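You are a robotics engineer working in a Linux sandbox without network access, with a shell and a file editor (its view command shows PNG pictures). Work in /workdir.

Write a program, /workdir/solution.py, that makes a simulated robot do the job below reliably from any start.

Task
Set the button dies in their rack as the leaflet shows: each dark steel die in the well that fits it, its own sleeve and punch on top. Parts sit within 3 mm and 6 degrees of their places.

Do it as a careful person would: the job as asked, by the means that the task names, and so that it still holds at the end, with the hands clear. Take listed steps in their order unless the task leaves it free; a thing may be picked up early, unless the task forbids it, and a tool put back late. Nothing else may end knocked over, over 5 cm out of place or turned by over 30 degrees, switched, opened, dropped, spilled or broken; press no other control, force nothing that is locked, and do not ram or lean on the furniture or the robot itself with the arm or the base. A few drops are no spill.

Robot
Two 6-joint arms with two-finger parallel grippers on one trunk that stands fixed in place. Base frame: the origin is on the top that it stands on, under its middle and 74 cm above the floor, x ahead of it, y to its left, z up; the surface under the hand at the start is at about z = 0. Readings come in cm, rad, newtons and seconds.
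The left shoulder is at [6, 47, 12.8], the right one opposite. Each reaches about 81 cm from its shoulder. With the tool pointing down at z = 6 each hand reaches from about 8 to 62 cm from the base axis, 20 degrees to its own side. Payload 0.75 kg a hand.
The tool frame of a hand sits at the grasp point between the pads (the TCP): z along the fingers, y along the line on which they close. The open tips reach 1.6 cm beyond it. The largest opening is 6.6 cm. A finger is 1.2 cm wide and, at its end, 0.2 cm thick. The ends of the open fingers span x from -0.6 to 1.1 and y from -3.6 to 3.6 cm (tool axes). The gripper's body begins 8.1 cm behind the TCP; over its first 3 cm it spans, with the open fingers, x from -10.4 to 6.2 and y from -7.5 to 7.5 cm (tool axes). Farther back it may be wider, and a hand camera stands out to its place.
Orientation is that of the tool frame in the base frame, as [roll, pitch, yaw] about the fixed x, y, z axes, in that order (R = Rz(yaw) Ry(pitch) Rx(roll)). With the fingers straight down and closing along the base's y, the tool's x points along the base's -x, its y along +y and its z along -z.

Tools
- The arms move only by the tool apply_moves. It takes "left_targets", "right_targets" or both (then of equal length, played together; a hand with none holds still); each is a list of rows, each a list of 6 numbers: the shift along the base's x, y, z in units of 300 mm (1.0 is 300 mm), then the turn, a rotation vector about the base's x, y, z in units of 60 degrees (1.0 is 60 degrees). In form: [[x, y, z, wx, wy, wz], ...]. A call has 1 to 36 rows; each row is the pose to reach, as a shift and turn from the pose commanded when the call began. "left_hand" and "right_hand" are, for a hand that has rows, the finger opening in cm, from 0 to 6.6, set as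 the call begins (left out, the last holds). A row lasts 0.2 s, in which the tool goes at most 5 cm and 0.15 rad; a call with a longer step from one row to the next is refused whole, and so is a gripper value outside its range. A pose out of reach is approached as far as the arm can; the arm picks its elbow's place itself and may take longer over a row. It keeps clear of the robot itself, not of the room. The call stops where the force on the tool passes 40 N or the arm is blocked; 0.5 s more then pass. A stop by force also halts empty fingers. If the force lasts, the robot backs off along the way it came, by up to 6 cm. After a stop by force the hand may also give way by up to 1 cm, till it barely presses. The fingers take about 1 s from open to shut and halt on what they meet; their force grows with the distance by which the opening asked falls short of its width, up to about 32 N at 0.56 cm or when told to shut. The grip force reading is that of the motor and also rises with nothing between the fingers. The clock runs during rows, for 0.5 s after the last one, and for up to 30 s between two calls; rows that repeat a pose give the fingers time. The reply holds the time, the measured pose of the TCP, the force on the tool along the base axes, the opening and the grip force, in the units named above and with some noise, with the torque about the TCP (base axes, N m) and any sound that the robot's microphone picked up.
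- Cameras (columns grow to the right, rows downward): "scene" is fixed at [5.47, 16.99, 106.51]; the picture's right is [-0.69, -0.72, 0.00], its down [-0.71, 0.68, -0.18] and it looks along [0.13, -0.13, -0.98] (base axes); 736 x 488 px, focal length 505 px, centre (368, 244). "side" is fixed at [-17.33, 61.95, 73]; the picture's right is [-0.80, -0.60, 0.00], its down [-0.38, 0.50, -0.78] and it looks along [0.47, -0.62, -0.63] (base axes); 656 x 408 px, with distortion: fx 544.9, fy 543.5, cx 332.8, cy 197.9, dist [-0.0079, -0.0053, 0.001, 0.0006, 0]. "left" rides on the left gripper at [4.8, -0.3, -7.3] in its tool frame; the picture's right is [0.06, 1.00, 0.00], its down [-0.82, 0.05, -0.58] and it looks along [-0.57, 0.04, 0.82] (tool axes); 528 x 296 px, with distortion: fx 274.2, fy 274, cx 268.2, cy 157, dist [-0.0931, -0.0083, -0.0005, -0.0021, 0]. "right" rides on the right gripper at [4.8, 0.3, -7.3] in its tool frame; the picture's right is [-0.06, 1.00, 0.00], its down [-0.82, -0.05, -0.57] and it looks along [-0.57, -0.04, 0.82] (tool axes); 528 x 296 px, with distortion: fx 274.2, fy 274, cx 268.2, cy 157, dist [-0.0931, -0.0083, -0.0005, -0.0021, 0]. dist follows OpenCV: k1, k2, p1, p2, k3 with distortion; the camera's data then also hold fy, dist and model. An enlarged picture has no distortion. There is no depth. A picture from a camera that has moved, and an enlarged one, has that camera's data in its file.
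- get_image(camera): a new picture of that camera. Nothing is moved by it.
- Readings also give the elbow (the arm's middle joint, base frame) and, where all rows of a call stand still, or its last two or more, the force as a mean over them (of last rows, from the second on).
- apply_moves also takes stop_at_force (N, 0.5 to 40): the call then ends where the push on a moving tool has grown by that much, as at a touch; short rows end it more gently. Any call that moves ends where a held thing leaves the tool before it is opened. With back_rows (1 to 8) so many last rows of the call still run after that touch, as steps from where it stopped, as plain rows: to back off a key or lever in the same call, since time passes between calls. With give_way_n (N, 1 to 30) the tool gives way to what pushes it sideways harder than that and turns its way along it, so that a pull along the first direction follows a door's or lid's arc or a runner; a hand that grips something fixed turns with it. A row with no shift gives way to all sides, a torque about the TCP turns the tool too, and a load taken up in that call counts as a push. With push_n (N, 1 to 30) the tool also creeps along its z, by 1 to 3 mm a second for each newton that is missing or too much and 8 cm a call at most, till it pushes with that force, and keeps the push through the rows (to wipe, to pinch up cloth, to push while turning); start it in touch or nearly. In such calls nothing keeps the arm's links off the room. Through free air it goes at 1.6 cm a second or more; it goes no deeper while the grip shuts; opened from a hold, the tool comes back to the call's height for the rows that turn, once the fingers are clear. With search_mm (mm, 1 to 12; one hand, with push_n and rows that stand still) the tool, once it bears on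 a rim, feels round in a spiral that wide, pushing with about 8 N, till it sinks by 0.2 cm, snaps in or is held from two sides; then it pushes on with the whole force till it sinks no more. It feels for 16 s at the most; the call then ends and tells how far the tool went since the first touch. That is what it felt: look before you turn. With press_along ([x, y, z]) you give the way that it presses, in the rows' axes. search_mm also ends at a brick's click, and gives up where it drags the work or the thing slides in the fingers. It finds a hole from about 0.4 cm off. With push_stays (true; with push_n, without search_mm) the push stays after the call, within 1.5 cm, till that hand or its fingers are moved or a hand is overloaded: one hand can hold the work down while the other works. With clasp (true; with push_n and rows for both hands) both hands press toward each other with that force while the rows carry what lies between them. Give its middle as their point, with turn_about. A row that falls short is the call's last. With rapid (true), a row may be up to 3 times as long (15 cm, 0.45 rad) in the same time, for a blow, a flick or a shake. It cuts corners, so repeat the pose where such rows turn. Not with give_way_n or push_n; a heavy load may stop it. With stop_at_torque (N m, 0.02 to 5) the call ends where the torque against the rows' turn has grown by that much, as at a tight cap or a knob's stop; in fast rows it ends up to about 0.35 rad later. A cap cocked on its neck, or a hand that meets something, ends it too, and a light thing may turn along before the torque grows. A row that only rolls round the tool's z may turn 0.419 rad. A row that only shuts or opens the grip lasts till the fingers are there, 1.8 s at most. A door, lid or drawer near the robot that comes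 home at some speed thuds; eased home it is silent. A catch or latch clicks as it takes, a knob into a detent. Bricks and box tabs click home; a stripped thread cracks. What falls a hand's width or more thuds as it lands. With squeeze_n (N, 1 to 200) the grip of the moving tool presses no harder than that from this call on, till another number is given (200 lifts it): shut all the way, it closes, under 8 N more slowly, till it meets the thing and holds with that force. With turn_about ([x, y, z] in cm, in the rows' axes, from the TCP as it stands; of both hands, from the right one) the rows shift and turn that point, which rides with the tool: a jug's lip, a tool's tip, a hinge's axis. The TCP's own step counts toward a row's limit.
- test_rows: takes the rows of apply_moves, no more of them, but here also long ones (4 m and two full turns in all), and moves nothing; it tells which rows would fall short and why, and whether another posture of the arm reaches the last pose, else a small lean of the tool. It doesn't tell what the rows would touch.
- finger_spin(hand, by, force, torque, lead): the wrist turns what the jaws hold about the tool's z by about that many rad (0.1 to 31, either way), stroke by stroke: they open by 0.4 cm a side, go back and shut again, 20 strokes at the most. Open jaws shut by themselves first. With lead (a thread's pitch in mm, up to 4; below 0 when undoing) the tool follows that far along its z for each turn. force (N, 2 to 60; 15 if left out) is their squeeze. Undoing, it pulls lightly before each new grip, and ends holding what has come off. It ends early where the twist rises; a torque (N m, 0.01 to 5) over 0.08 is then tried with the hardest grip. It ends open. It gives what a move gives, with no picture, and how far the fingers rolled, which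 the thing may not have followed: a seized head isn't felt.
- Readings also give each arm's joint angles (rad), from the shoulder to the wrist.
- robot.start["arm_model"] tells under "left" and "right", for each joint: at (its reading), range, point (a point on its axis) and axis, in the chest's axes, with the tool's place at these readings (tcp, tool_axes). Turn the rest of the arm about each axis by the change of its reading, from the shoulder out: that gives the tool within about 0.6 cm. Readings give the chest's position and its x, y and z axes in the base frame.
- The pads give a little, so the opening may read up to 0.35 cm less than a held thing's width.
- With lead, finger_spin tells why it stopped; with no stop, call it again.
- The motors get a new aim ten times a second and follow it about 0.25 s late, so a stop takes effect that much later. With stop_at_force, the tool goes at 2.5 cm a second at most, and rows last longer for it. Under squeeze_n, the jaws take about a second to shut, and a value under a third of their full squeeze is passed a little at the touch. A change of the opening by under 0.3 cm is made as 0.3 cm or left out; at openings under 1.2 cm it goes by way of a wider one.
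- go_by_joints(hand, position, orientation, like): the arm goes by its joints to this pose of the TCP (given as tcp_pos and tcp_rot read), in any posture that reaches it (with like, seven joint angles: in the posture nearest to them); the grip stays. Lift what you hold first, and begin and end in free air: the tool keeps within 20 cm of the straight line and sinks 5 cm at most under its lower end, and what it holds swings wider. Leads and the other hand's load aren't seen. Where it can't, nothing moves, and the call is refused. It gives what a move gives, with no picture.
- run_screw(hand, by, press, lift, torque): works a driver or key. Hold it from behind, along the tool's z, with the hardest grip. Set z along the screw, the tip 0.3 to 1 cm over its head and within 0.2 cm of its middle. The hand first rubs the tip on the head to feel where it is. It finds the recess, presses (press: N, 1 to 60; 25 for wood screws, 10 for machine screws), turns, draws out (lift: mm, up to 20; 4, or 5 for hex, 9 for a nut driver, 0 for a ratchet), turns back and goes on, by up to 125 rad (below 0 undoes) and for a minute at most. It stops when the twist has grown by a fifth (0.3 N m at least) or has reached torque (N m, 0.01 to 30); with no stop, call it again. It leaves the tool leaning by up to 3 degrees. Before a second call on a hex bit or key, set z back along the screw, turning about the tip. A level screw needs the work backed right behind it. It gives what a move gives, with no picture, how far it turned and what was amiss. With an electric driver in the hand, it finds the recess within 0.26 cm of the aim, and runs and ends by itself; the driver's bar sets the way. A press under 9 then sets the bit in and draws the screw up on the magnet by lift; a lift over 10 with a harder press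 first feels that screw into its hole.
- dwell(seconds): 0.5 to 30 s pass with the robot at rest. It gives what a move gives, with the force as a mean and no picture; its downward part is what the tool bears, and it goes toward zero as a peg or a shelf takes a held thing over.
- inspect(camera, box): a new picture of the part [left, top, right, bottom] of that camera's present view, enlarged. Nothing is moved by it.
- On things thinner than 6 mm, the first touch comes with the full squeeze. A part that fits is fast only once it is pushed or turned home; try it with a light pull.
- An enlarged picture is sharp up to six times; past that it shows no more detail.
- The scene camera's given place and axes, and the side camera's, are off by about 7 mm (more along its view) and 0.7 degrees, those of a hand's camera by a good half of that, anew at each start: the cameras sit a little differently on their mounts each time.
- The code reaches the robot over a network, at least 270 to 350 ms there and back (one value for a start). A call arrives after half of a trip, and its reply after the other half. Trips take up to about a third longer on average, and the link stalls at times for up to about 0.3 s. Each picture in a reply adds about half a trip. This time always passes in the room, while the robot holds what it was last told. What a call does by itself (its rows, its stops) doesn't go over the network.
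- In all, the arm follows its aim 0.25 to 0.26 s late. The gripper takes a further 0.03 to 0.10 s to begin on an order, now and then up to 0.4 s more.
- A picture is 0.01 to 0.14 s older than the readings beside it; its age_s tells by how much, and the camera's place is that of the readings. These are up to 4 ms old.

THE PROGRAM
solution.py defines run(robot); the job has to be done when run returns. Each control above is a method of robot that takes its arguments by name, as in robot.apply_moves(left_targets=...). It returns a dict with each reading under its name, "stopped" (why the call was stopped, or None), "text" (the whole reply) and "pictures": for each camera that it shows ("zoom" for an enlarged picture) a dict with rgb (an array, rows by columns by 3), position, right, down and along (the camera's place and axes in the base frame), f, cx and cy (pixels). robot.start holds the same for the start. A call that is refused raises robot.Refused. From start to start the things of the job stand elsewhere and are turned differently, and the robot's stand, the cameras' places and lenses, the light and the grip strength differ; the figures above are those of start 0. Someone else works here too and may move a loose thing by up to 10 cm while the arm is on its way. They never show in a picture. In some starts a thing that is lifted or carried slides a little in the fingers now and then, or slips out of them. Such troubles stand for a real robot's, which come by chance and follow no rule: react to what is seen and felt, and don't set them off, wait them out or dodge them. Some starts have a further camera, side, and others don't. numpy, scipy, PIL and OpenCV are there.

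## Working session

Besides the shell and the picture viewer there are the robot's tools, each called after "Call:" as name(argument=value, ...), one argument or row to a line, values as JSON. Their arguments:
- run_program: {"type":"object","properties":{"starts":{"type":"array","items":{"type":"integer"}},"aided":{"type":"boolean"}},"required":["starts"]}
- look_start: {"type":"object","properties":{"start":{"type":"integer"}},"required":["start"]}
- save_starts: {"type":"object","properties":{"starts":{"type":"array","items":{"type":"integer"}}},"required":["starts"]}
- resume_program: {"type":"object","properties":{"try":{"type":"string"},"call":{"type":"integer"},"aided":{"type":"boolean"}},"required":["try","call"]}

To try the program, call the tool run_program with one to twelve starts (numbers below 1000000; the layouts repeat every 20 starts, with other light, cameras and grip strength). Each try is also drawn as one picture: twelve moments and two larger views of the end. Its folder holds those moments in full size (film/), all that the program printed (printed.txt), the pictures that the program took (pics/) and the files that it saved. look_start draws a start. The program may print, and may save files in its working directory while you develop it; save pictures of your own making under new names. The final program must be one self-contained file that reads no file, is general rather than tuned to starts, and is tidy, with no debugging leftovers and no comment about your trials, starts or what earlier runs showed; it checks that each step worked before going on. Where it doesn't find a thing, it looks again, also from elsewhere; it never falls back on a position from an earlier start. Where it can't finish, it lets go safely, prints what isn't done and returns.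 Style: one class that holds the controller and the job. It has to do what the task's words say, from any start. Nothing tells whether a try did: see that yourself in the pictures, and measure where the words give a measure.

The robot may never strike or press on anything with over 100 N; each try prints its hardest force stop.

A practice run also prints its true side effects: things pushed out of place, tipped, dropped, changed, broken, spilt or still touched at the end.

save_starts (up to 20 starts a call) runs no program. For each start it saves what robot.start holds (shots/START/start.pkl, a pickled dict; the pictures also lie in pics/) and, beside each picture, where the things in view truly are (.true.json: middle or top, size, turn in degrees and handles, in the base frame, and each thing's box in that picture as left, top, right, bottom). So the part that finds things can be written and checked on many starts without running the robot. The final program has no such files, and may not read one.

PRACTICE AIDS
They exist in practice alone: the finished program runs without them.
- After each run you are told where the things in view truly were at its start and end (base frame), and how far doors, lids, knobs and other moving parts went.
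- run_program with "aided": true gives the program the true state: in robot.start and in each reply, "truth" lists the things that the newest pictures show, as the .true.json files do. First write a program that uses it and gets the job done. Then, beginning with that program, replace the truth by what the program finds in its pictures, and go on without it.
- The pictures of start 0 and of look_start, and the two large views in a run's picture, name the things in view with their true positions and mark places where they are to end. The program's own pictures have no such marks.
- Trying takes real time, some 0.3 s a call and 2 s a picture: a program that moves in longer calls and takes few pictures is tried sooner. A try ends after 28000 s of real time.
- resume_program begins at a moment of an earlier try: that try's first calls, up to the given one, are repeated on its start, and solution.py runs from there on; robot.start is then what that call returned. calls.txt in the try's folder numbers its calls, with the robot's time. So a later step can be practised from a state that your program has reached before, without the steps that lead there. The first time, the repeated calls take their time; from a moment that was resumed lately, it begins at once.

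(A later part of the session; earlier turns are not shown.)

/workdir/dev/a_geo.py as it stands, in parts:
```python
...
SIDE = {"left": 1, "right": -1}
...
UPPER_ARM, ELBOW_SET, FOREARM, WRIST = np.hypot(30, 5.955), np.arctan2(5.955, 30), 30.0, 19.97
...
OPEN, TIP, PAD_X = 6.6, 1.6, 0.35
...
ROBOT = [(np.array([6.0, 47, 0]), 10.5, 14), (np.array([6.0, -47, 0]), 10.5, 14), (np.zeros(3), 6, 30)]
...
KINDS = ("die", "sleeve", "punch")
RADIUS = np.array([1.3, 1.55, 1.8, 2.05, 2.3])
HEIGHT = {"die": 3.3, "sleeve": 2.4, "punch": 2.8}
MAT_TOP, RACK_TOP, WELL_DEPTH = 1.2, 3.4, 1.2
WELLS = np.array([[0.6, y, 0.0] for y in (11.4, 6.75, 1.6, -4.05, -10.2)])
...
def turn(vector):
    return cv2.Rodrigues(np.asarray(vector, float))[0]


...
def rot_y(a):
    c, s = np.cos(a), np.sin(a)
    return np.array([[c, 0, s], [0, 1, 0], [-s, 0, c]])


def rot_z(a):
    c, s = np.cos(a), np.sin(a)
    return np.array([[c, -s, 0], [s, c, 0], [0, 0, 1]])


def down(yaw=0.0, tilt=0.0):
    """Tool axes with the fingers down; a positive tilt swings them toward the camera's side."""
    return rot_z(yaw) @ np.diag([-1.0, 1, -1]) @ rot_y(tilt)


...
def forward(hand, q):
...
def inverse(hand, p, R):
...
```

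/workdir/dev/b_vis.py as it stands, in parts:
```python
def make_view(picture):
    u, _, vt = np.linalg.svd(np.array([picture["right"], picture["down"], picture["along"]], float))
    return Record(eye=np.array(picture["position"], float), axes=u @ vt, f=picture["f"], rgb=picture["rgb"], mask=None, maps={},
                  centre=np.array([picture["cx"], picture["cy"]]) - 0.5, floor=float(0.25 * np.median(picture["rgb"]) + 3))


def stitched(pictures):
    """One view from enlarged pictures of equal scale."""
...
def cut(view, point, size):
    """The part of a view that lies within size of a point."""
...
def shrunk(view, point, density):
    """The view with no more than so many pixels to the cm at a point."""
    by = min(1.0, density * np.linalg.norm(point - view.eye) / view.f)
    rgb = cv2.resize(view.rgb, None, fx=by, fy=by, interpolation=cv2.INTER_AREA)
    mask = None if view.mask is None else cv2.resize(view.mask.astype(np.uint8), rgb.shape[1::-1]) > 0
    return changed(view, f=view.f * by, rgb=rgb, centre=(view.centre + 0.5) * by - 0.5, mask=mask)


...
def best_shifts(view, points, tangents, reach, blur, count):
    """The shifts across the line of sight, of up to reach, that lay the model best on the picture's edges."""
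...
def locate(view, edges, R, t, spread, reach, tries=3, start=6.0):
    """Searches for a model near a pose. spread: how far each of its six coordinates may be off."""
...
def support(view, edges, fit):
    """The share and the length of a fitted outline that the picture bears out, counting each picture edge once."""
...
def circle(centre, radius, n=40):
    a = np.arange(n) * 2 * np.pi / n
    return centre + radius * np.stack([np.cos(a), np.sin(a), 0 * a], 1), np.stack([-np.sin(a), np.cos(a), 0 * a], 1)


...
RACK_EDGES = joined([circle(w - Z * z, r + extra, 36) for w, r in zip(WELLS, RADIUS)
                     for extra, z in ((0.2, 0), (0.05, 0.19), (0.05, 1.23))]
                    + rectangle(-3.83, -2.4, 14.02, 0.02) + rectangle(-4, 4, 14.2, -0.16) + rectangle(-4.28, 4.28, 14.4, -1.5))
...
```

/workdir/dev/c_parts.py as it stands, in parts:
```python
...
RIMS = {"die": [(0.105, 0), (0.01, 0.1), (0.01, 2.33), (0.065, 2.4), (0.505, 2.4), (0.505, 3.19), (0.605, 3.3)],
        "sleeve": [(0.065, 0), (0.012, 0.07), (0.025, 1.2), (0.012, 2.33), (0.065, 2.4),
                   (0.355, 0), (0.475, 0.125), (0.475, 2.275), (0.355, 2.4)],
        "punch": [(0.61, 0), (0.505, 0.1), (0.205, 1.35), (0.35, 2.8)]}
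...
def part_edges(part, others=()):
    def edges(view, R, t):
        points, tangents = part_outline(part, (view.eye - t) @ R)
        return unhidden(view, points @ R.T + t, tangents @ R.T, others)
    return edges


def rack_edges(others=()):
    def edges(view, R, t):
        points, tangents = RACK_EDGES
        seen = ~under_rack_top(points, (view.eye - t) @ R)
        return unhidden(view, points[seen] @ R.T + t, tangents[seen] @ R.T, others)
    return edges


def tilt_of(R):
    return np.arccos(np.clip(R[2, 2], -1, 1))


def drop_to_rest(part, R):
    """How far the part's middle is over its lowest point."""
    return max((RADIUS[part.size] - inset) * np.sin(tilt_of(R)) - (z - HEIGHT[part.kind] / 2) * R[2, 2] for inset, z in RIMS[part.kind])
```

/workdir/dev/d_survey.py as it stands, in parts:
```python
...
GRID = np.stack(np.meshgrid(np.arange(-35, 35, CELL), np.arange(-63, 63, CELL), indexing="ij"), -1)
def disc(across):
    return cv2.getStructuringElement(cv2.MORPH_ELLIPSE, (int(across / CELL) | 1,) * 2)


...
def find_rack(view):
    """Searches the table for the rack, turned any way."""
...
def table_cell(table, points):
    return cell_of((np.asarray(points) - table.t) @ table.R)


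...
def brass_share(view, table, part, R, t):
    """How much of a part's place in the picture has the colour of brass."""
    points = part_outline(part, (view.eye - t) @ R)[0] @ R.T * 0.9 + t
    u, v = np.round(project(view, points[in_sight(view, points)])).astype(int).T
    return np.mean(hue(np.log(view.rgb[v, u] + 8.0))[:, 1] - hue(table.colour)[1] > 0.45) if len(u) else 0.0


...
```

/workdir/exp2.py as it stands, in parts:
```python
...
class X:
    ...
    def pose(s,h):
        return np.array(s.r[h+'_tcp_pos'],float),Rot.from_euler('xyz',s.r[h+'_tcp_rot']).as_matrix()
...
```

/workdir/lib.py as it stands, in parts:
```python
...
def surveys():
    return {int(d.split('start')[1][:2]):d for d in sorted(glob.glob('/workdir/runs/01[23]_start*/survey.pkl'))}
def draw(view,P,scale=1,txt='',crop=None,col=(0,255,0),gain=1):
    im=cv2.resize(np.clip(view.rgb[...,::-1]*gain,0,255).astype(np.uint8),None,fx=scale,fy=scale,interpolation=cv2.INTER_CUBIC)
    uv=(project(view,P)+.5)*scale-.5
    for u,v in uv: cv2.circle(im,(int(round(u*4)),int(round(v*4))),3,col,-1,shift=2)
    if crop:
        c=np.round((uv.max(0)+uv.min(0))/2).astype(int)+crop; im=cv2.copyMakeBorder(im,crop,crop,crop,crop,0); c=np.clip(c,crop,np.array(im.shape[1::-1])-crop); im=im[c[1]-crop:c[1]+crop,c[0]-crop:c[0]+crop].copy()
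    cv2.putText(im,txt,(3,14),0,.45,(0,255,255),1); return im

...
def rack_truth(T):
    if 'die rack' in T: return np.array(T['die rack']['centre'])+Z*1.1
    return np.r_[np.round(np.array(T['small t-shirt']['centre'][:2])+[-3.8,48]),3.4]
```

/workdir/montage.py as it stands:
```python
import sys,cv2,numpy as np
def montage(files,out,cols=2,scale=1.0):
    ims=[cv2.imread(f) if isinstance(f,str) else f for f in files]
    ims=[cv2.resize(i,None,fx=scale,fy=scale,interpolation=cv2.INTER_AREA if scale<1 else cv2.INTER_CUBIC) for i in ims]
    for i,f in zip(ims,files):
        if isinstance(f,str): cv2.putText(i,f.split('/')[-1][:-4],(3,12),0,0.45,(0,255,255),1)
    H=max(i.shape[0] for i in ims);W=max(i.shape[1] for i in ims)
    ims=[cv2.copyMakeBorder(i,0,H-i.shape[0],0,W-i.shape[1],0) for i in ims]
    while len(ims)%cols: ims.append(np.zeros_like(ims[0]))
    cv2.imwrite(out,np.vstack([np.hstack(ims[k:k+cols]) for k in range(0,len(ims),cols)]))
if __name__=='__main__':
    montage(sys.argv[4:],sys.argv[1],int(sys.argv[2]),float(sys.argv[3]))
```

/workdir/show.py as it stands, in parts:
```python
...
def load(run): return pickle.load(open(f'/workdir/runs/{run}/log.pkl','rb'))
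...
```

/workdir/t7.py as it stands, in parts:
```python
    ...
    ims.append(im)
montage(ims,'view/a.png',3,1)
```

```bash
cd /workdir; cat > dev/e_plan.py <<'E'


# Planning. The room is a map of heights, widened by each of these margins in turn.
MARGINS = (0.1, 0.3, 0.6, 1.0, 1.6)
CRAMP = (np.inf, 8, 3, 1, 0.3, 0)
JOINT_LIMITS = np.array([[-2.6, -1.7, ELBOW_SET + 0.3, -2.4, 0.25, -2.85], [2.6, 1.15, 2.95, 2.4, 2.1, 2.85]])
# Heights over a part's foot: where the pads take it, and the rim that it has to pass on its way into its seat.
WAIST = {"die": 1.6, "sleeve": 1.2, "punch": 2.05}
GRIP_DEPTH = 0.5
SEAT = {"die": -1.2, "sleeve": 1.2, "punch": 2.25}
ENTRY = {"die": 0.0, "sleeve": 2.1, "punch": 3.6}


def grip_width(part):
    return 2 * RADIUS[part.size] - 0.4 * (part.kind == "punch")


def lattice(*axes):
    return np.stack(np.meshgrid(*axes), -1).reshape(-1, len(axes))


def gripper_hull(width):
    """Points on a gripper, in its tool axes."""
    u, v, rise = lattice([0, 0.33, 0.67, 1], [0, 1], np.r_[0:3:0.4, 3:8:0.8]).T
    finger = np.stack([-0.13 - 0.34 * rise + u * (1.01 + 0.54 * rise), width / 2 + v * (0.15 + 0.44 * rise), TIP - rise], 1)
    body = lattice(np.linspace(-10.4, 6.2, 9), np.linspace(-7.5, 7.5, 8), [-8.1, -11.1])
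    camera = lattice([3, 4.8, 6.5], [-2, 0, 2], [-6.1])
    return np.vstack([finger, finger * [1, -1, 1], body, camera, camera * [1.2, 1, 1.3]] + [circle(-Z * z, 6, 12)[0] for z in (15, 20, 24)])


def part_hull(part, R, t):
    rims = [circle(Z * (z - HEIGHT[part.kind] / 2), RADIUS[part.size] - inset, 16)[0] for inset, z in RIMS[part.kind]]
    return np.vstack(rims) @ R.T + t


def height_map(table, rack, parts):
    heights = np.maximum(MAT_TOP * table.mat, 11 * table.clutter).astype(np.float32)
    if table.leaflet:
        apart = GRID @ table.R[:, :2].T + table.t - table.leaflet.t
        slope = np.clip(apart @ table.leaflet.back / np.tan(0.49), 0, 28)
        heights = np.maximum(heights, slope * (np.abs(apart @ table.leaflet.along) < table.leaflet.half + 0.5), dtype=np.float32)
    bodies = [circle(foot + Z * high, r)[0] for foot, r, high in ROBOT] + [RACK_EDGES[0] @ rack.R.T + rack.t]
    for points in bodies + [part_hull(part, part.R, part.t) for part in parts]:
        outline = cv2.convexHull(np.stack(table_cell(table, points)[::-1], 1).astype(np.int32))
        heights = np.maximum(heights, cv2.fillConvexPoly(np.zeros_like(heights), outline, float(points[:, 2].max())))
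    return Record(table=table, heights=heights, widened=np.stack([cv2.dilate(heights, disc(2 * m)) + 0.1 + m / 4 for m in MARGINS], -1))


def cramp(room, points):
    """The cost of being this close to things: infinite if the points touch them."""
    return CRAMP[(room.widened[table_cell(room.table, points)] < points[:, 2:]).all(0).sum()]


def joints(arm, p, R):
    """The joint readings at which the arm's tool truly has this pose."""
    return inverse(arm.hand, p - np.r_[arm.error[6:], 0], R) - arm.error[:6]


def tool_at(arm, q):
    p, R = forward(arm.hand, q + arm.error[:6])
    return p + np.r_[arm.error[6:], 0], R


def strain(arm, p, R):
    """The cost of a pose for being near the ends of the joints' ranges: infinite beyond them."""
    q = joints(arm, p, R)
    spare = np.minimum(q - JOINT_LIMITS[0], JOINT_LIMITS[1] - q)
    return np.inf if spare.min() < 0 else np.sum(np.maximum(1 - spare / 0.3, 0) ** 2) + 0.1 * abs(q[5]) + 0.1 * abs(q[3])


def seat_of(rack, part):
    return rack.t + rack.R @ WELLS[part.size] + Z * (SEAT[part.kind] + HEIGHT[part.kind] / 2)


def slant_of(R):
    """The tilt of the tool at which a part that lies so in its axes stands upright."""
    return np.arctan2(R[0, 2], -R[2, 2])


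def seat_pose(arm, rack, part, grip, gap):
    """The tool's pose that holds the part upright with its foot so far over the rim of its seat."""
    R = rack.R @ down(-SIDE[arm.hand] * np.pi / 2 * np.sign(rack.R[0, 0]), slant_of(grip.R))
    return seat_of(rack, part) + Z * (ENTRY[part.kind] - SEAT[part.kind] + gap) - R @ grip.t, R


def can_seat(arm, rack, part, grip):
    return abs(slant_of(grip.R)) < 0.22 and strain(arm, *seat_pose(arm, rack, part, grip, 3)) < 0.9


def plan_grasp(arms, room, rack, part):
    """The best way to take a part across its diameter, or None."""
    best, lying = None, tilt_of(part.R) > 0.1
    openings = [(min(grip_width(part) + 2 * gap, OPEN), cost) for gap, cost in ((0.8, 0), (0.45, 1.5))]
    hulls = [(width, gripper_hull(width), cost) for width, cost in openings]
    for slant in np.radians(np.r_[-175:181:5] if lying else [0, -10, 10, -20, 20, -30, 30]):
        flipped = part.kind == "sleeve" and abs(slant) > np.pi / 2
        grip = Record(R=down(0, slant - np.pi * flipped).T)
        grip.t = X * PAD_X + Z * (TIP - GRIP_DEPTH) + grip.R[:, 2] * (HEIGHT[part.kind] / 2 - WAIST[part.kind])
        left_over = max(slant_of(grip.R) - 0.7, -0.87 - slant_of(grip.R), 0)
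        price = 2 * abs(slant_of(grip.R)) + 6 * left_over + 6 * (left_over > safe_tilt(part))
        prices = [price + 6 * (not can_seat(arm, rack, part, grip)) for arm in arms]
        first = np.arctan2(part.R[2, 1], part.R[2, 0]) * lying
        for spin in first + np.arange(24) * np.pi / 12:
            R = part.R @ down(spin, slant)
            p = part.t - R @ grip.t
            if R[2, 2] > -0.55 or abs(R[2, 1]) > 0.6:
                continue
            for arm, price in zip(arms, prices):
                cost = price + 4 * R[2, 1] ** 2 + 0.3 * arm.parked
                if best and cost >= best.cost:
                    continue
                cost += strain(arm, p, R) + strain(arm, p - 4 * R[:, 2], R) + strain(arm, p - 4 * R[:, 2] + 2 * Z, R)
                for width, hull, extra in hulls if cost < np.inf else ():
                    total = cost + extra + cramp(room, np.vstack([hull, hull - 2 * Z, hull - 4 * Z]) @ R.T + p)
                    if total < (best.cost if best else np.inf):
                        best = Record(cost=total, arm=arm, p=p, R=R, width=width, grip=grip)
    return best


def safe_tilt(part):
    """Let go with no more tilt than this, a part falls back on its foot."""
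    return 0.5 * np.arctan2(RADIUS[part.size] - RIMS[part.kind][0][0], 1.65 if part.kind == "punch" else 1.4)


def free_spots(room):
    """Places on the table or the mat that are level and have nothing near them."""
    level = cv2.erode(room.heights, disc(6)) >= cv2.dilate(room.heights, disc(9.4)) - 0.01
    free = (level & room.table.open & (room.heights < MAT_TOP + 0.1))[::8, ::8]
    if free.sum() < 400:
        free |= ((cv2.erode(room.heights, disc(5)) >= cv2.dilate(room.heights, disc(6.4)) - 0.01) & room.table.open & (room.heights < MAT_TOP + 0.1))[::8, ::8]
    return np.c_[GRID[::8, ::8][free], room.heights[::8, ::8][free] - RACK_TOP] @ room.table.R.T + room.table.t


def plan_set_down(arm, arms, room, rack):
    """Where and how to put the held part down so that it is best taken up again, or None."""
    part, slant = arm.part, slant_of(arm.grip.R)
    hull = gripper_hull(min(grip_width(part) + 1.6, OPEN))
    ways = []
    for tilt in np.r_[np.clip(slant, -0.87, 0.7), -0.95:0.8:0.085]:
        rest = np.round((slant - tilt) / (np.pi / 2)) * np.pi / 2
        off = abs(slant - tilt - rest)
        if off < (0.12 if rest else safe_tilt(part)):
            ways.append((5 * abs(rest) + 5 * off, tilt, rest))
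    spots = free_spots(room)
    detours = 0.1 * np.linalg.norm(spots - seat_of(rack, part), axis=1) + 0.5 * (spots[:, 2] < 0.5)
    options = []
    for k in np.argsort(detours)[:60]:
        for price, tilt, rest in sorted(ways)[:8]:
            for yaw in np.arange(12) * np.pi / 6:
                R = down(yaw, tilt)
                p = spots[k] + Z * drop_to_rest(part, R @ arm.grip.R) - R @ arm.grip.t
                cost = price + detours[k] + strain(arm, p, R) + strain(arm, p - 4 * R[:, 2], R) + strain(arm, p + 5 * Z, R)
                if cost < np.inf:
                    resting = down(yaw, slant - rest) @ arm.grip.R
                    after = Record(kind=part.kind, size=part.size, R=resting if rest else np.eye(3), t=spots[k] + Z * drop_to_rest(part, resting))
                    options.append(Record(cost=cost + cramp(room, hull @ R.T + p), p=p, R=R, after=after, key=(k, rest, yaw * bool(rest))))
    best, tried = None, set()
    for option in sorted(options, key=lambda option: option.cost):
        if option.cost + 1 >= (best.cost if best else np.inf) or len(tried) >= 25:
            break
        if option.key not in tried:
            tried.add(option.key)
            grasp = plan_grasp(arms, room, rack, option.after)
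            option.cost += grasp.cost if grasp else np.inf
            best = option if option.cost < (best.cost if best else np.inf) else best
    return best


def plan_path(arm, room, hull, start, goal):
    """Poses that lead from one pose up, across and down to another, as low as the room allows, or None."""
    best = None
    lowest = [(hull @ R[2]).min() + p[2] for p, R in (start, goal)]
    q0, q1 = joints(arm, *start), joints(arm, *goal)
    shares = np.linspace(0, 1, int(max(np.linalg.norm(goal[0] - start[0]) / 1.5, np.abs(q1 - q0).max() / 0.1)) + 2)
    turns = [tool_at(arm, q0 + s * (q1 - q0))[1] for s in shares]
    for floor, bulge, arch in sorted(lattice([5.4, 7.5, 10, 13, 18], [0, -6, 6, 12], [0, 3, 7]).tolist(), key=lambda v: v[0] + abs(v[1]) / 2 + v[2]):
        a, b = (pose[0] + Z * max(floor - low, 0) for pose, low in zip((start, goal), lowest))
        poses = [(a + s * (b - a) + np.sin(np.pi * s) * (bulge * X + arch * Z), R) for s, R in zip(shares, turns)]
        points = np.vstack([hull @ R.T + p for p, R in poses])
        cost = cramp(room, points) + 0.1 * (floor + abs(bulge) / 2 + arch) + 2 * (points[:, 2].min() < 5)
        if cost < (best.cost if best else np.inf):
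            q = np.array([joints(arm, p, R) for p, R in poses])
            if ((q > JOINT_LIMITS[0] - 0.12) & (q < JOINT_LIMITS[1] + 0.1)).all() and np.abs(np.diff(q, axis=0)).max() < 0.6:
                best = Record(cost=cost, poses=poses)
    return best and best.poses
E
cat > t9.py <<'E'
from lib import *
cv2.setNumThreads(1)
def mkarms(): return [Record(hand=h,error=np.zeros(8),parked=False) for h in SIDE]
for n in eval(sys.argv[1]):
    rack,tb,parts,T=pickle.load(open(f'cache/w{n}.pkl','rb')); arms=mkarms(); t0=time.time(); out=[]; relays=0
    parts.sort(key=lambda p:(KINDS.index(p.kind),p.size))
    for p in parts:
        if tilt_of(p.R)<.1: p.R=np.eye(3)
    for part in parts:
        msg=f'{part.kind}{part.size}({part.t[0]:.0f},{part.t[1]:.0f},{np.degrees(tilt_of(part.R)):.0f})'; show=False
        for step in range(5):
            room=height_map(tb,rack,[p for p in parts if p is not part]); g=plan_grasp(arms,room,rack,part)
            if not g: msg+=' NOGRASP'; show=True; break
            a=g.arm; a.part=part; a.grip=g.grip; cr=cramp(room,gripper_hull(g.width)@g.R.T+g.p)
            msg+=f' {a.hand[0]}:sl{np.degrees(slant_of(g.grip.R)):.0f} roll{np.degrees(np.arcsin(g.R[2,1])):.0f} c{g.cost:.1f}/{cr}'
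            show|=cr>1 or abs(slant_of(g.grip.R))>.1
            hull=gripper_hull(g.width); park=(np.array([22,61*SIDE[a.hand],27.]),down(.7*SIDE[a.hand])); hov=(g.p-4*g.R[:,2],g.R)
            if not plan_path(a,height_map(tb,rack,parts),hull,park,hov): msg+=' NOPATH1'; show=True
            hull=np.vstack([gripper_hull(grip_width(part)),part_hull(part,g.grip.R,g.grip.t)])
            if can_seat(a,rack,part,g.grip):
                if not plan_path(a,room,hull,hov,seat_pose(a,rack,part,g.grip,2)): msg+=' NOPATH2'; show=True
                break
            sd=plan_set_down(a,arms,room,rack); relays+=1
            if not sd: msg+=' NOSET'; show=True; break
            if not plan_path(a,room,hull,hov,(sd.p+3*Z,sd.R)): msg+=' NOPATH3'; show=True
            part.R,part.t=sd.after.R,sd.after.t; msg+=f' >({part.t[0]:.0f},{part.t[1]:.0f},{np.degrees(tilt_of(part.R)):.0f}|{np.degrees(tilt_of(sd.R@g.grip.R)):.0f})'
        if show or step>1: out.append(msg)
        part.R,part.t=np.eye(3),seat_of(rack,part)
    print(n,rack.t[:2],'relays',relays,'t%.0f'%(time.time()-t0),*['\n    '+m for m in out],flush=True)
E
(python3 t9.py "range(0,20,2)" > o0.txt 2>&1 & python3 t9.py "range(1,20,2)" > o1.txt 2>&1; wait); cat o0.txt o1.txt
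```

```text
0 [30. -2.] relays 3 t5 
    die1(31,-30,0) r:sl-10 roll0 c0.9/0.3 
    die3(22,17,0) l:sl-10 roll0 c0.4/0 
    punch1(37,-22,0) r:sl-10 roll0 c0.4/0 
    punch3(37,38,88) l:sl-45 roll-0 c8.0/0 >(21,-9,0|10) r:sl0 roll0 c0.0/0
2 [30.  3.] relays 3 t6 
    die1(46,-30,91) r:sl-60 roll15 c10.0/0.3 >(21,6,0|15) l:sl0 roll0 c0.0/0 
    sleeve1(21,42,92) l:sl-65 roll-15 c11.5/1 >(21,7,0|11) l:sl0 roll0 c0.1/0 
    sleeve2(33,-30,0) r:sl-10 roll0 c1.0/0 
    sleeve4(22,26,0) l:sl-10 roll0 c0.7/0.3 
    punch2(39,-6,0) r:sl-10 roll0 c0.4/0
4 [25. -2.] relays 4 t8 
    sleeve0(37,-14,0) r:sl-10 roll0 c0.6/0 
    punch0(39,-7,86) r:sl90 roll-0 c22.1/1 >(16,-4,90|91) r:sl40 roll0 c9.6/0.3 >(19,21,0|0) l:sl0 roll0 c0.0/0 
    punch3(35,37,77) l:sl-35 roll-0 c7.7/0 >(16,-7,0|5) r:sl0 roll0 c0.0/0
6 [30.  3.] relays 7 t14 
    die0(45,-3,87) r:sl95 roll0 c22.1/0.3 >(21,4,90|91) l:sl-55 roll-0 c9.3/0.3 >(38,31,0|1) l:sl0 roll0 c0.2/0 
    die1(45,-9,72) r:sl80 roll0 c20.7/1 >(21,4,90|91) l:sl-55 roll-0 c9.1/0 >(21,4,0|10) l:sl0 roll0 c0.0/0 
    sleeve1(44,14,33) l:sl-45 roll0 c8.9/1 >(34,23,0|0) l:sl0 roll0 c0.0/0 
    sleeve2(27,-30,0) r:sl-10 roll0 c1.2/0.3 
    sleeve4(21,20,0) l:sl-10 roll0 c0.4/0
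8 [30.  8.] relays 6 t10 
    sleeve1(23,47,91) l:sl-55 roll15 c10.1/1 >(21,14,0|1) l:sl0 roll0 c0.1/0 
    sleeve2(33,-25,0) r:sl10 roll0 c6.7/0.3 >(21,4,0|0) l:sl0 roll0 c0.1/0 
    punch1(44,9,88) l:sl95 roll0 c22.1/0.3 >(21,15,90|91) l:sl-45 roll-0 c8.3/0 >(21,14,0|0) l:sl0 roll0 c0.0/0
10 [30. -2.] relays 1 t3 
    die1(38,-28,0) r:sl-10 roll0 c0.4/0 
    punch1(39,-13,0) r:sl-10 roll0 c0.4/0 
    punch3(21,31,0) l:sl-10 roll0 c0.4/0
12 [25. -2.] relays 4 t6 
    sleeve0(40,-17,92) r:sl55 roll-0 c10.5/0.3 >(23,18,0|12) l:sl0 roll0 c0.0/0 
    punch3(30,37,88) l:sl-45 roll0 c8.1/0 >(19,-22,0|0) r:sl0 roll0 c0.0/0
14 [35.  3.] relays 6 t8 
    die3(46,6,0) l:sl-10 roll0 c0.6/0 
    sleeve2(40,-30,0) r:sl-10 roll0 c2.0/1 
    punch1(44,-5,0) r:sl-10 roll0 c6.4/0 >(26,7,0|0) l:sl0 roll0 c0.0/0 
    punch3(32,41,83) l:sl-40 roll-0 c7.8/0 >(26,-1,0|0) r:sl0 roll0 c0.0/0
16 [35. -2.] relays 3 t5 
    die1(43,-28,0) r:sl-10 roll0 c0.6/0 
    die3(44,-2,0) r:sl-10 roll0 c0.4/0 
    punch3(51,34,75) l:sl-50 roll-14 c8.3/0 >(26,1,0|0) r:sl0 roll0 c0.0/0
18 [30. -2.] relays 2 t4 
    die1(38,-27,0) r:sl-10 roll0 c0.4/0 
    die3(39,11,0) l:sl-10 roll0 c0.5/0 
    sleeve0(38,-1,0) l:sl-10 roll0 c0.7/0 
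    punch1(33,-22,0) r:sl-10 roll0 c0.4/0 
    punch3(37,33,0) l:sl-10 roll0 c0.4/0
1 [30. -2.] relays 3 t7 
    die1(45,-30,90) r:sl-105 roll-0 c22.0/0.3 >(21,-6,90|90) r:sl-55 roll-0 c8.9/0 >(21,-6,0|1) l:sl0 roll0 c0.0/0 
    die3(40,2,0) r:sl-10 roll0 c0.4/0 
    punch1(38,-22,0) r:sl-10 roll0 c0.4/0 
    punch3(38,33,0) l:sl-10 roll0 c0.4/0
3 [25. -2.] relays 4 t8 
    die1(41,-16,74) r:sl-90 roll-0 c20.7/1 >(16,7,90|89) l:sl40 roll0 c9.4/1 >(16,9,0|0) l:sl0 roll0 c0.0/0 
    punch3(16,26,0) l:sl-10 roll0 c0.4/0 
    punch4(15,-31,0) r:sl10 roll0 c0.4/0
5 [35. -7.] relays 4 t7 
    die2(39,20,0) l:sl-10 roll0 c0.4/0 
    die3(45,3,0) l:sl-10 roll0 c6.4/0 >(26,8,0|0) r:sl-10 roll0 c0.4/0 
    punch3(48,32,88) l:sl-45 roll-0 c8.1/0 >(25,-19,0|0) r:sl0 roll0 c0.0/0
7 [25. -2.] relays 4 t7 
    die2(24,37,89) l:sl35 roll-15 c8.7/0.3 >(16,-4,0|0) l:sl0 roll0 c0.1/0 
    sleeve1(14,36,91) l:sl55 roll15 c13.7/3 >(25,18,0|12) l:sl0 roll0 c0.0/0 
    punch3(17,23,0) l:sl-10 roll0 c0.4/0
9 [30. -2.] relays 3 t7 
    die1(30,-37,0) r:sl-10 roll0 c1.0/0 
    punch0(44,5,77) l:sl80 roll-0 c20.7/1 >(23,16,90|86) l:sl-45 roll-0 c8.6/0.3 >(38,15,0|0) l:sl0 roll0 c0.0/0 
    punch1(23,-17,0) r:sl-10 roll0 c0.5/0 
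    punch3(29,25,0) l:sl-10 roll0 c0.4/0
11 [35.  8.] relays 4 t8 
    sleeve0(44,2,0) l:sl-10 roll0 c0.5/0 
    sleeve3(35,-18,0) r:sl-10 roll0 c0.4/0 
    sleeve4(46,38,0) l:sl-10 roll0 c0.4/0 
    punch1(27,-7,0) l:sl-10 roll0 c0.6/0 
    punch2(49,17,80) l:sl85 roll0 c20.7/0.3 >(26,11,90|91) l:sl-45 roll-0 c8.3/0 >(26,11,0|0) l:sl0 roll0 c0.0/0
13 [35. -7.] relays 5 t7 
    die0(46,-5,0) r:sl-10 roll0 c0.5/0 
    die2(28,33,88) l:sl-45 roll0 c8.1/0 >(26,-19,0|0) r:sl0 roll0 c0.1/0 
    sleeve0(46,3,0) l:sl-10 roll0 c0.5/0 
    punch1(49,-12,85) NOGRASP
15 [35.  8.] relays 4 t7 
    sleeve2(39,-24,0) r:sl10 roll0 c6.4/0 >(26,1,0|0) l:sl0 roll0 c0.1/0 
    sleeve3(26,-22,0) r:sl-10 roll0 c0.7/0.3 
    sleeve4(38,34,0) l:sl-10 roll0 c0.4/0 
    punch0(46,-4,0) r:sl-10 roll0 c6.4/0 NOSET 
    punch1(43,3,0) l:sl-10 roll0 c0.5/0 
    punch4(50,-25,78) r:sl-60 roll15 c9.9/0.3 >(37,-12,0|6) r:sl0 roll0 c0.0/0
17 [30. -2.] relays 2 t4 
    die1(22,-26,0) r:sl-10 roll0 c0.4/0 
    sleeve0(23,-10,0) l:sl-10 roll0 c2.2/1 
    punch1(40,0,0) r:sl-10 roll0 c0.4/0 
    punch3(23,20,0) l:sl-10 roll0 c0.4/0
19 [35.  3.] relays 4 t7 
    sleeve0(27,-7,0) l:sl-10 roll0 c0.6/0 
    sleeve1(41,42,91) l:sl-45 roll-0 c8.0/0 >(26,12,0|0) l:sl0 roll0 c0.1/0 
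    sleeve2(45,-19,0) r:sl-10 roll0 c0.5/0 
    punch0(45,-4,0) r:sl-10 roll0 c6.4/0 >(26,12,0|5) l:sl0 roll0 c0.0/0 
    punch3(28,37,0) l:sl-10 roll0 c0.4/0
```

```bash
cd /workdir; cat > t10.py <<'E'
from lib import *
ims=[]
for n,k,i in ((13,'punch',1),(6,'die',0),(6,'die',1),(6,'sleeve',1),(3,'die',1),(4,'punch',0),(8,'punch',1),(9,'punch',0),(11,'punch',2),(7,'sleeve',1),(14,'sleeve',4),(15,'punch',4)):
    rack,tb,parts,T=pickle.load(open(f'cache/w{n}.pkl','rb')); D=pickle.load(open(surveys()[n+20],'rb')); v=stitched(D['tiles']); f=find_rack(make_view(D['plain']))
    f2=locate(cut(v,f.t,20),rack_edges(),f.R,f.t,[1,1,2,.012,.012,.03],0,1,3); c=rack_truth(D['truth'])
    v.eye=v.eye+Z*(RACK_TOP-f2.t[2])+np.r_[(c-f2.t)[:2],0]
    p=[p for p in parts if (p.kind,p.size)==(k,i)][0]; w=cut(v,p.t,7); L=tb.leaflet
    P=np.vstack([part_edges(p)(w,p.R,p.t)[0][::3],L.t+L.along*((p.t-L.t)@L.along+np.linspace(-5,5,9)[:,None])] if abs((p.t-L.t)@L.back)<5 else [part_edges(p)(w,p.R,p.t)[0][::3]])
    ims.append(cv2.resize(draw(w,P,2,f'{n} {k}{i}',gain=1.3),(300,300)))
    print(n,k,i,p.t,p.R[:,2],'to foot %.2f'%((p.t-L.t)@L.back),L.back,T[p.n]['centre'],T[p.n]['tilt'])
montage(ims,'view/a.png',4)
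E
python3 t10.py
```

```text
13 punch 1 [ 48.66 -12.14   1.36] [ 0.14 -0.99  0.08] to foot -2.71 [1. 0. 0.] [48.9, -12.7, 1.3] 77
6 die 0 [44.87 -2.91  1.53] [1.   0.01 0.06] to foot -1.67 [1. 0. 0.] [44.7, -2.8, 1.3] 90
6 die 1 [45.27 -9.21  1.73] [ 0.95 -0.05  0.31] to foot -1.30 [1. 0. 0.] [45.3, -9.1, 1.9] 72
6 sleeve 1 [43.91 14.27  1.74] [ 0.54 -0.01  0.84] to foot -2.58 [1. 0. 0.] [43.8, 14.3, 1.8] 33
3 die 1 [ 40.68 -16.07   1.66] [0.96 0.04 0.27] to foot -1.42 [1. 0. 0.] [40.6, -15.9, 1.9] 75
4 punch 0 [39.02 -6.77  1.01] [1.   0.04 0.07] to foot -2.85 [1.   0.04 0.  ] [39.0, -6.6, 1.1] 92
8 punch 1 [44.17  9.26  1.33] [ 1.   -0.03  0.04] to foot -2.29 [1. 0. 0.] [44.2, 9.1, 1.3] 90
9 punch 0 [44.    5.24  1.06] [0.97 0.01 0.23] to foot -2.82 [1.   0.05 0.  ] [44.1, 5.0, 1.1] 77
11 punch 2 [49.03 16.76  1.58] [0.96 0.2  0.18] to foot -3.07 [1.   0.01 0.  ] [49.1, 16.6, 1.6] 77
7 sleeve 1 [14.02 36.31  1.52] [ 0.03 -1.   -0.02] to foot -27.29 [ 1.   -0.01  0.  ] [13.7, 36.3, 1.6] 90
14 sleeve 4 [42.24 40.2   1.98] [0.   0.41 0.91] to foot -9.11 [ 1. -0.  0.] [42.0, 40.1, 2.0] 25
15 punch 4 [ 50.05 -25.01   1.93] [0.98 0.05 0.21] to foot -3.11 [1.   0.01 0.  ] [50.1, -25.2, 2.0] 79
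```

View /workdir/view/a.png

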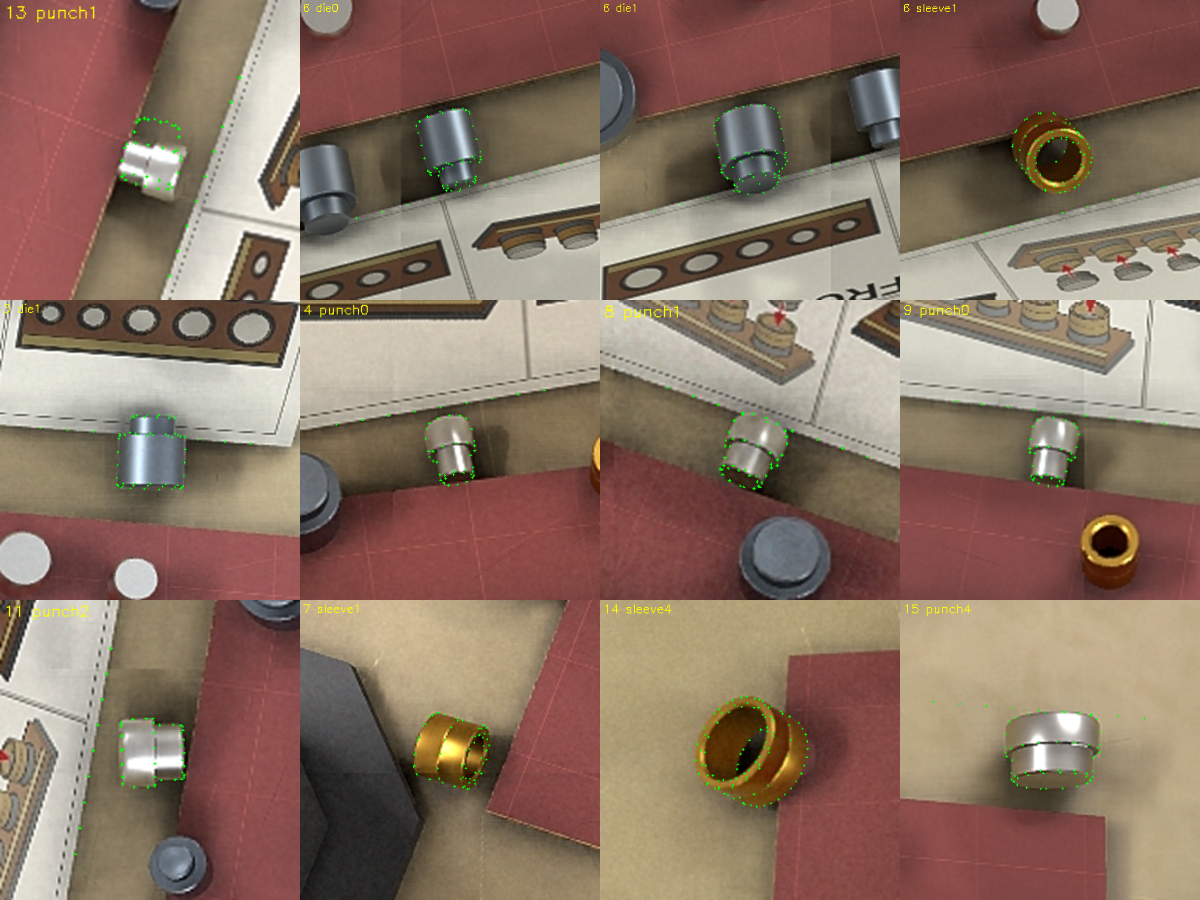

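```bash
cd /workdir; cat > t11.py <<'E'
from lib import *
n,k,i=13,'punch',1
rack,tb,parts,T=pickle.load(open(f'cache/w{n}.pkl','rb')); D=pickle.load(open(surveys()[n+20],'rb')); v=stitched(D['tiles']); f=find_rack(make_view(D['plain']))
f2=locate(cut(v,f.t,20),rack_edges(),f.R,f.t,[1,1,2,.012,.012,.03],0,1,3); c=rack_truth(D['truth'])
v.eye=v.eye+Z*(RACK_TOP-f2.t[2])+np.r_[(c-f2.t)[:2],0]
p=[p for p in parts if (p.kind,p.size)==(k,i)][0]; print(p.fit.score,p.fit.evidence)
near=shrunk(cut(v,p.t,5.5),p.t,18); rough=shrunk(near,p.t,9); ed=part_edges(p); ims=[]
for a in (-.35,0,.35):
  R=rot_z(a)@rot_y(1.45); t=np.array([48.9,-12.7,1.35]); P,Tn=ed(rough,R,t); sh,sc=best_shifts(rough,P,Tn,2.4,.8,2)
  f=locate(near,ed,R,t+sh[0],[2,2,.5,.3,.3,.3],0,1,3); s,l=support(near,ed,f); print(a,sh,sc,f.t,f.R[:,2],s,l,(s-.25)*l,brass_share(near,tb,p,f.R,f.t))
  ims.append(draw(near,ed(near,f.R,f.t)[0][::2],2))
for a in np.arange(18)*np.pi/9:
  R=rot_z(a)@rot_y(1.45); P,Tn=ed(rough,R,t); print(np.round(best_shifts(rough,P,Tn,2.4,.8,2)[1],2),end=' ')
montage(ims,'view/a.png',3)
E
python3 t11.py
```

```text
0.6245311091940973 4.983410746560115
-0.35 [[-0.03  1.07  0.24]
 [ 0.15 -2.36 -0.53]] [0.22 0.21] [ 48.78 -11.62   1.56] [ 0.99 -0.11  0.03] 0.44783275253644 11.551125080470936 2.285190869562272 0.0
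0 [[-0.08  0.21  0.05]
 [ 0.06 -1.79 -0.4 ]] [0.39 0.31] [ 48.79 -13.12   1.37] [1.   0.07 0.05] 0.6528773315647545 11.56908339888395 4.660921448392466 0.0
0.35 [[ 0.03 -1.07 -0.24]
 [ 1.37 -0.33 -0.19]] [0.29 0.27] [ 48.95 -13.8    1.1 ] [0.96 0.25 0.09] 0.520433409236903 11.637984716885276 3.147299883634258 0.0
[0.39 0.31] [0.29 0.27] [0.17 0.1 ] [0.19 0.18] [0.42 0.29] [0.38 0.23] [0.34 0.3 ] [0.15 0.13] [0.26 0.22] [0.34 0.3 ] [0.34 0.23] [0.18 0.15] [0.2  0.19] [0.3  0.26] [0.32 0.31] [0.27 0.23] [0.17 0.12] [0.22 0.21] 
```

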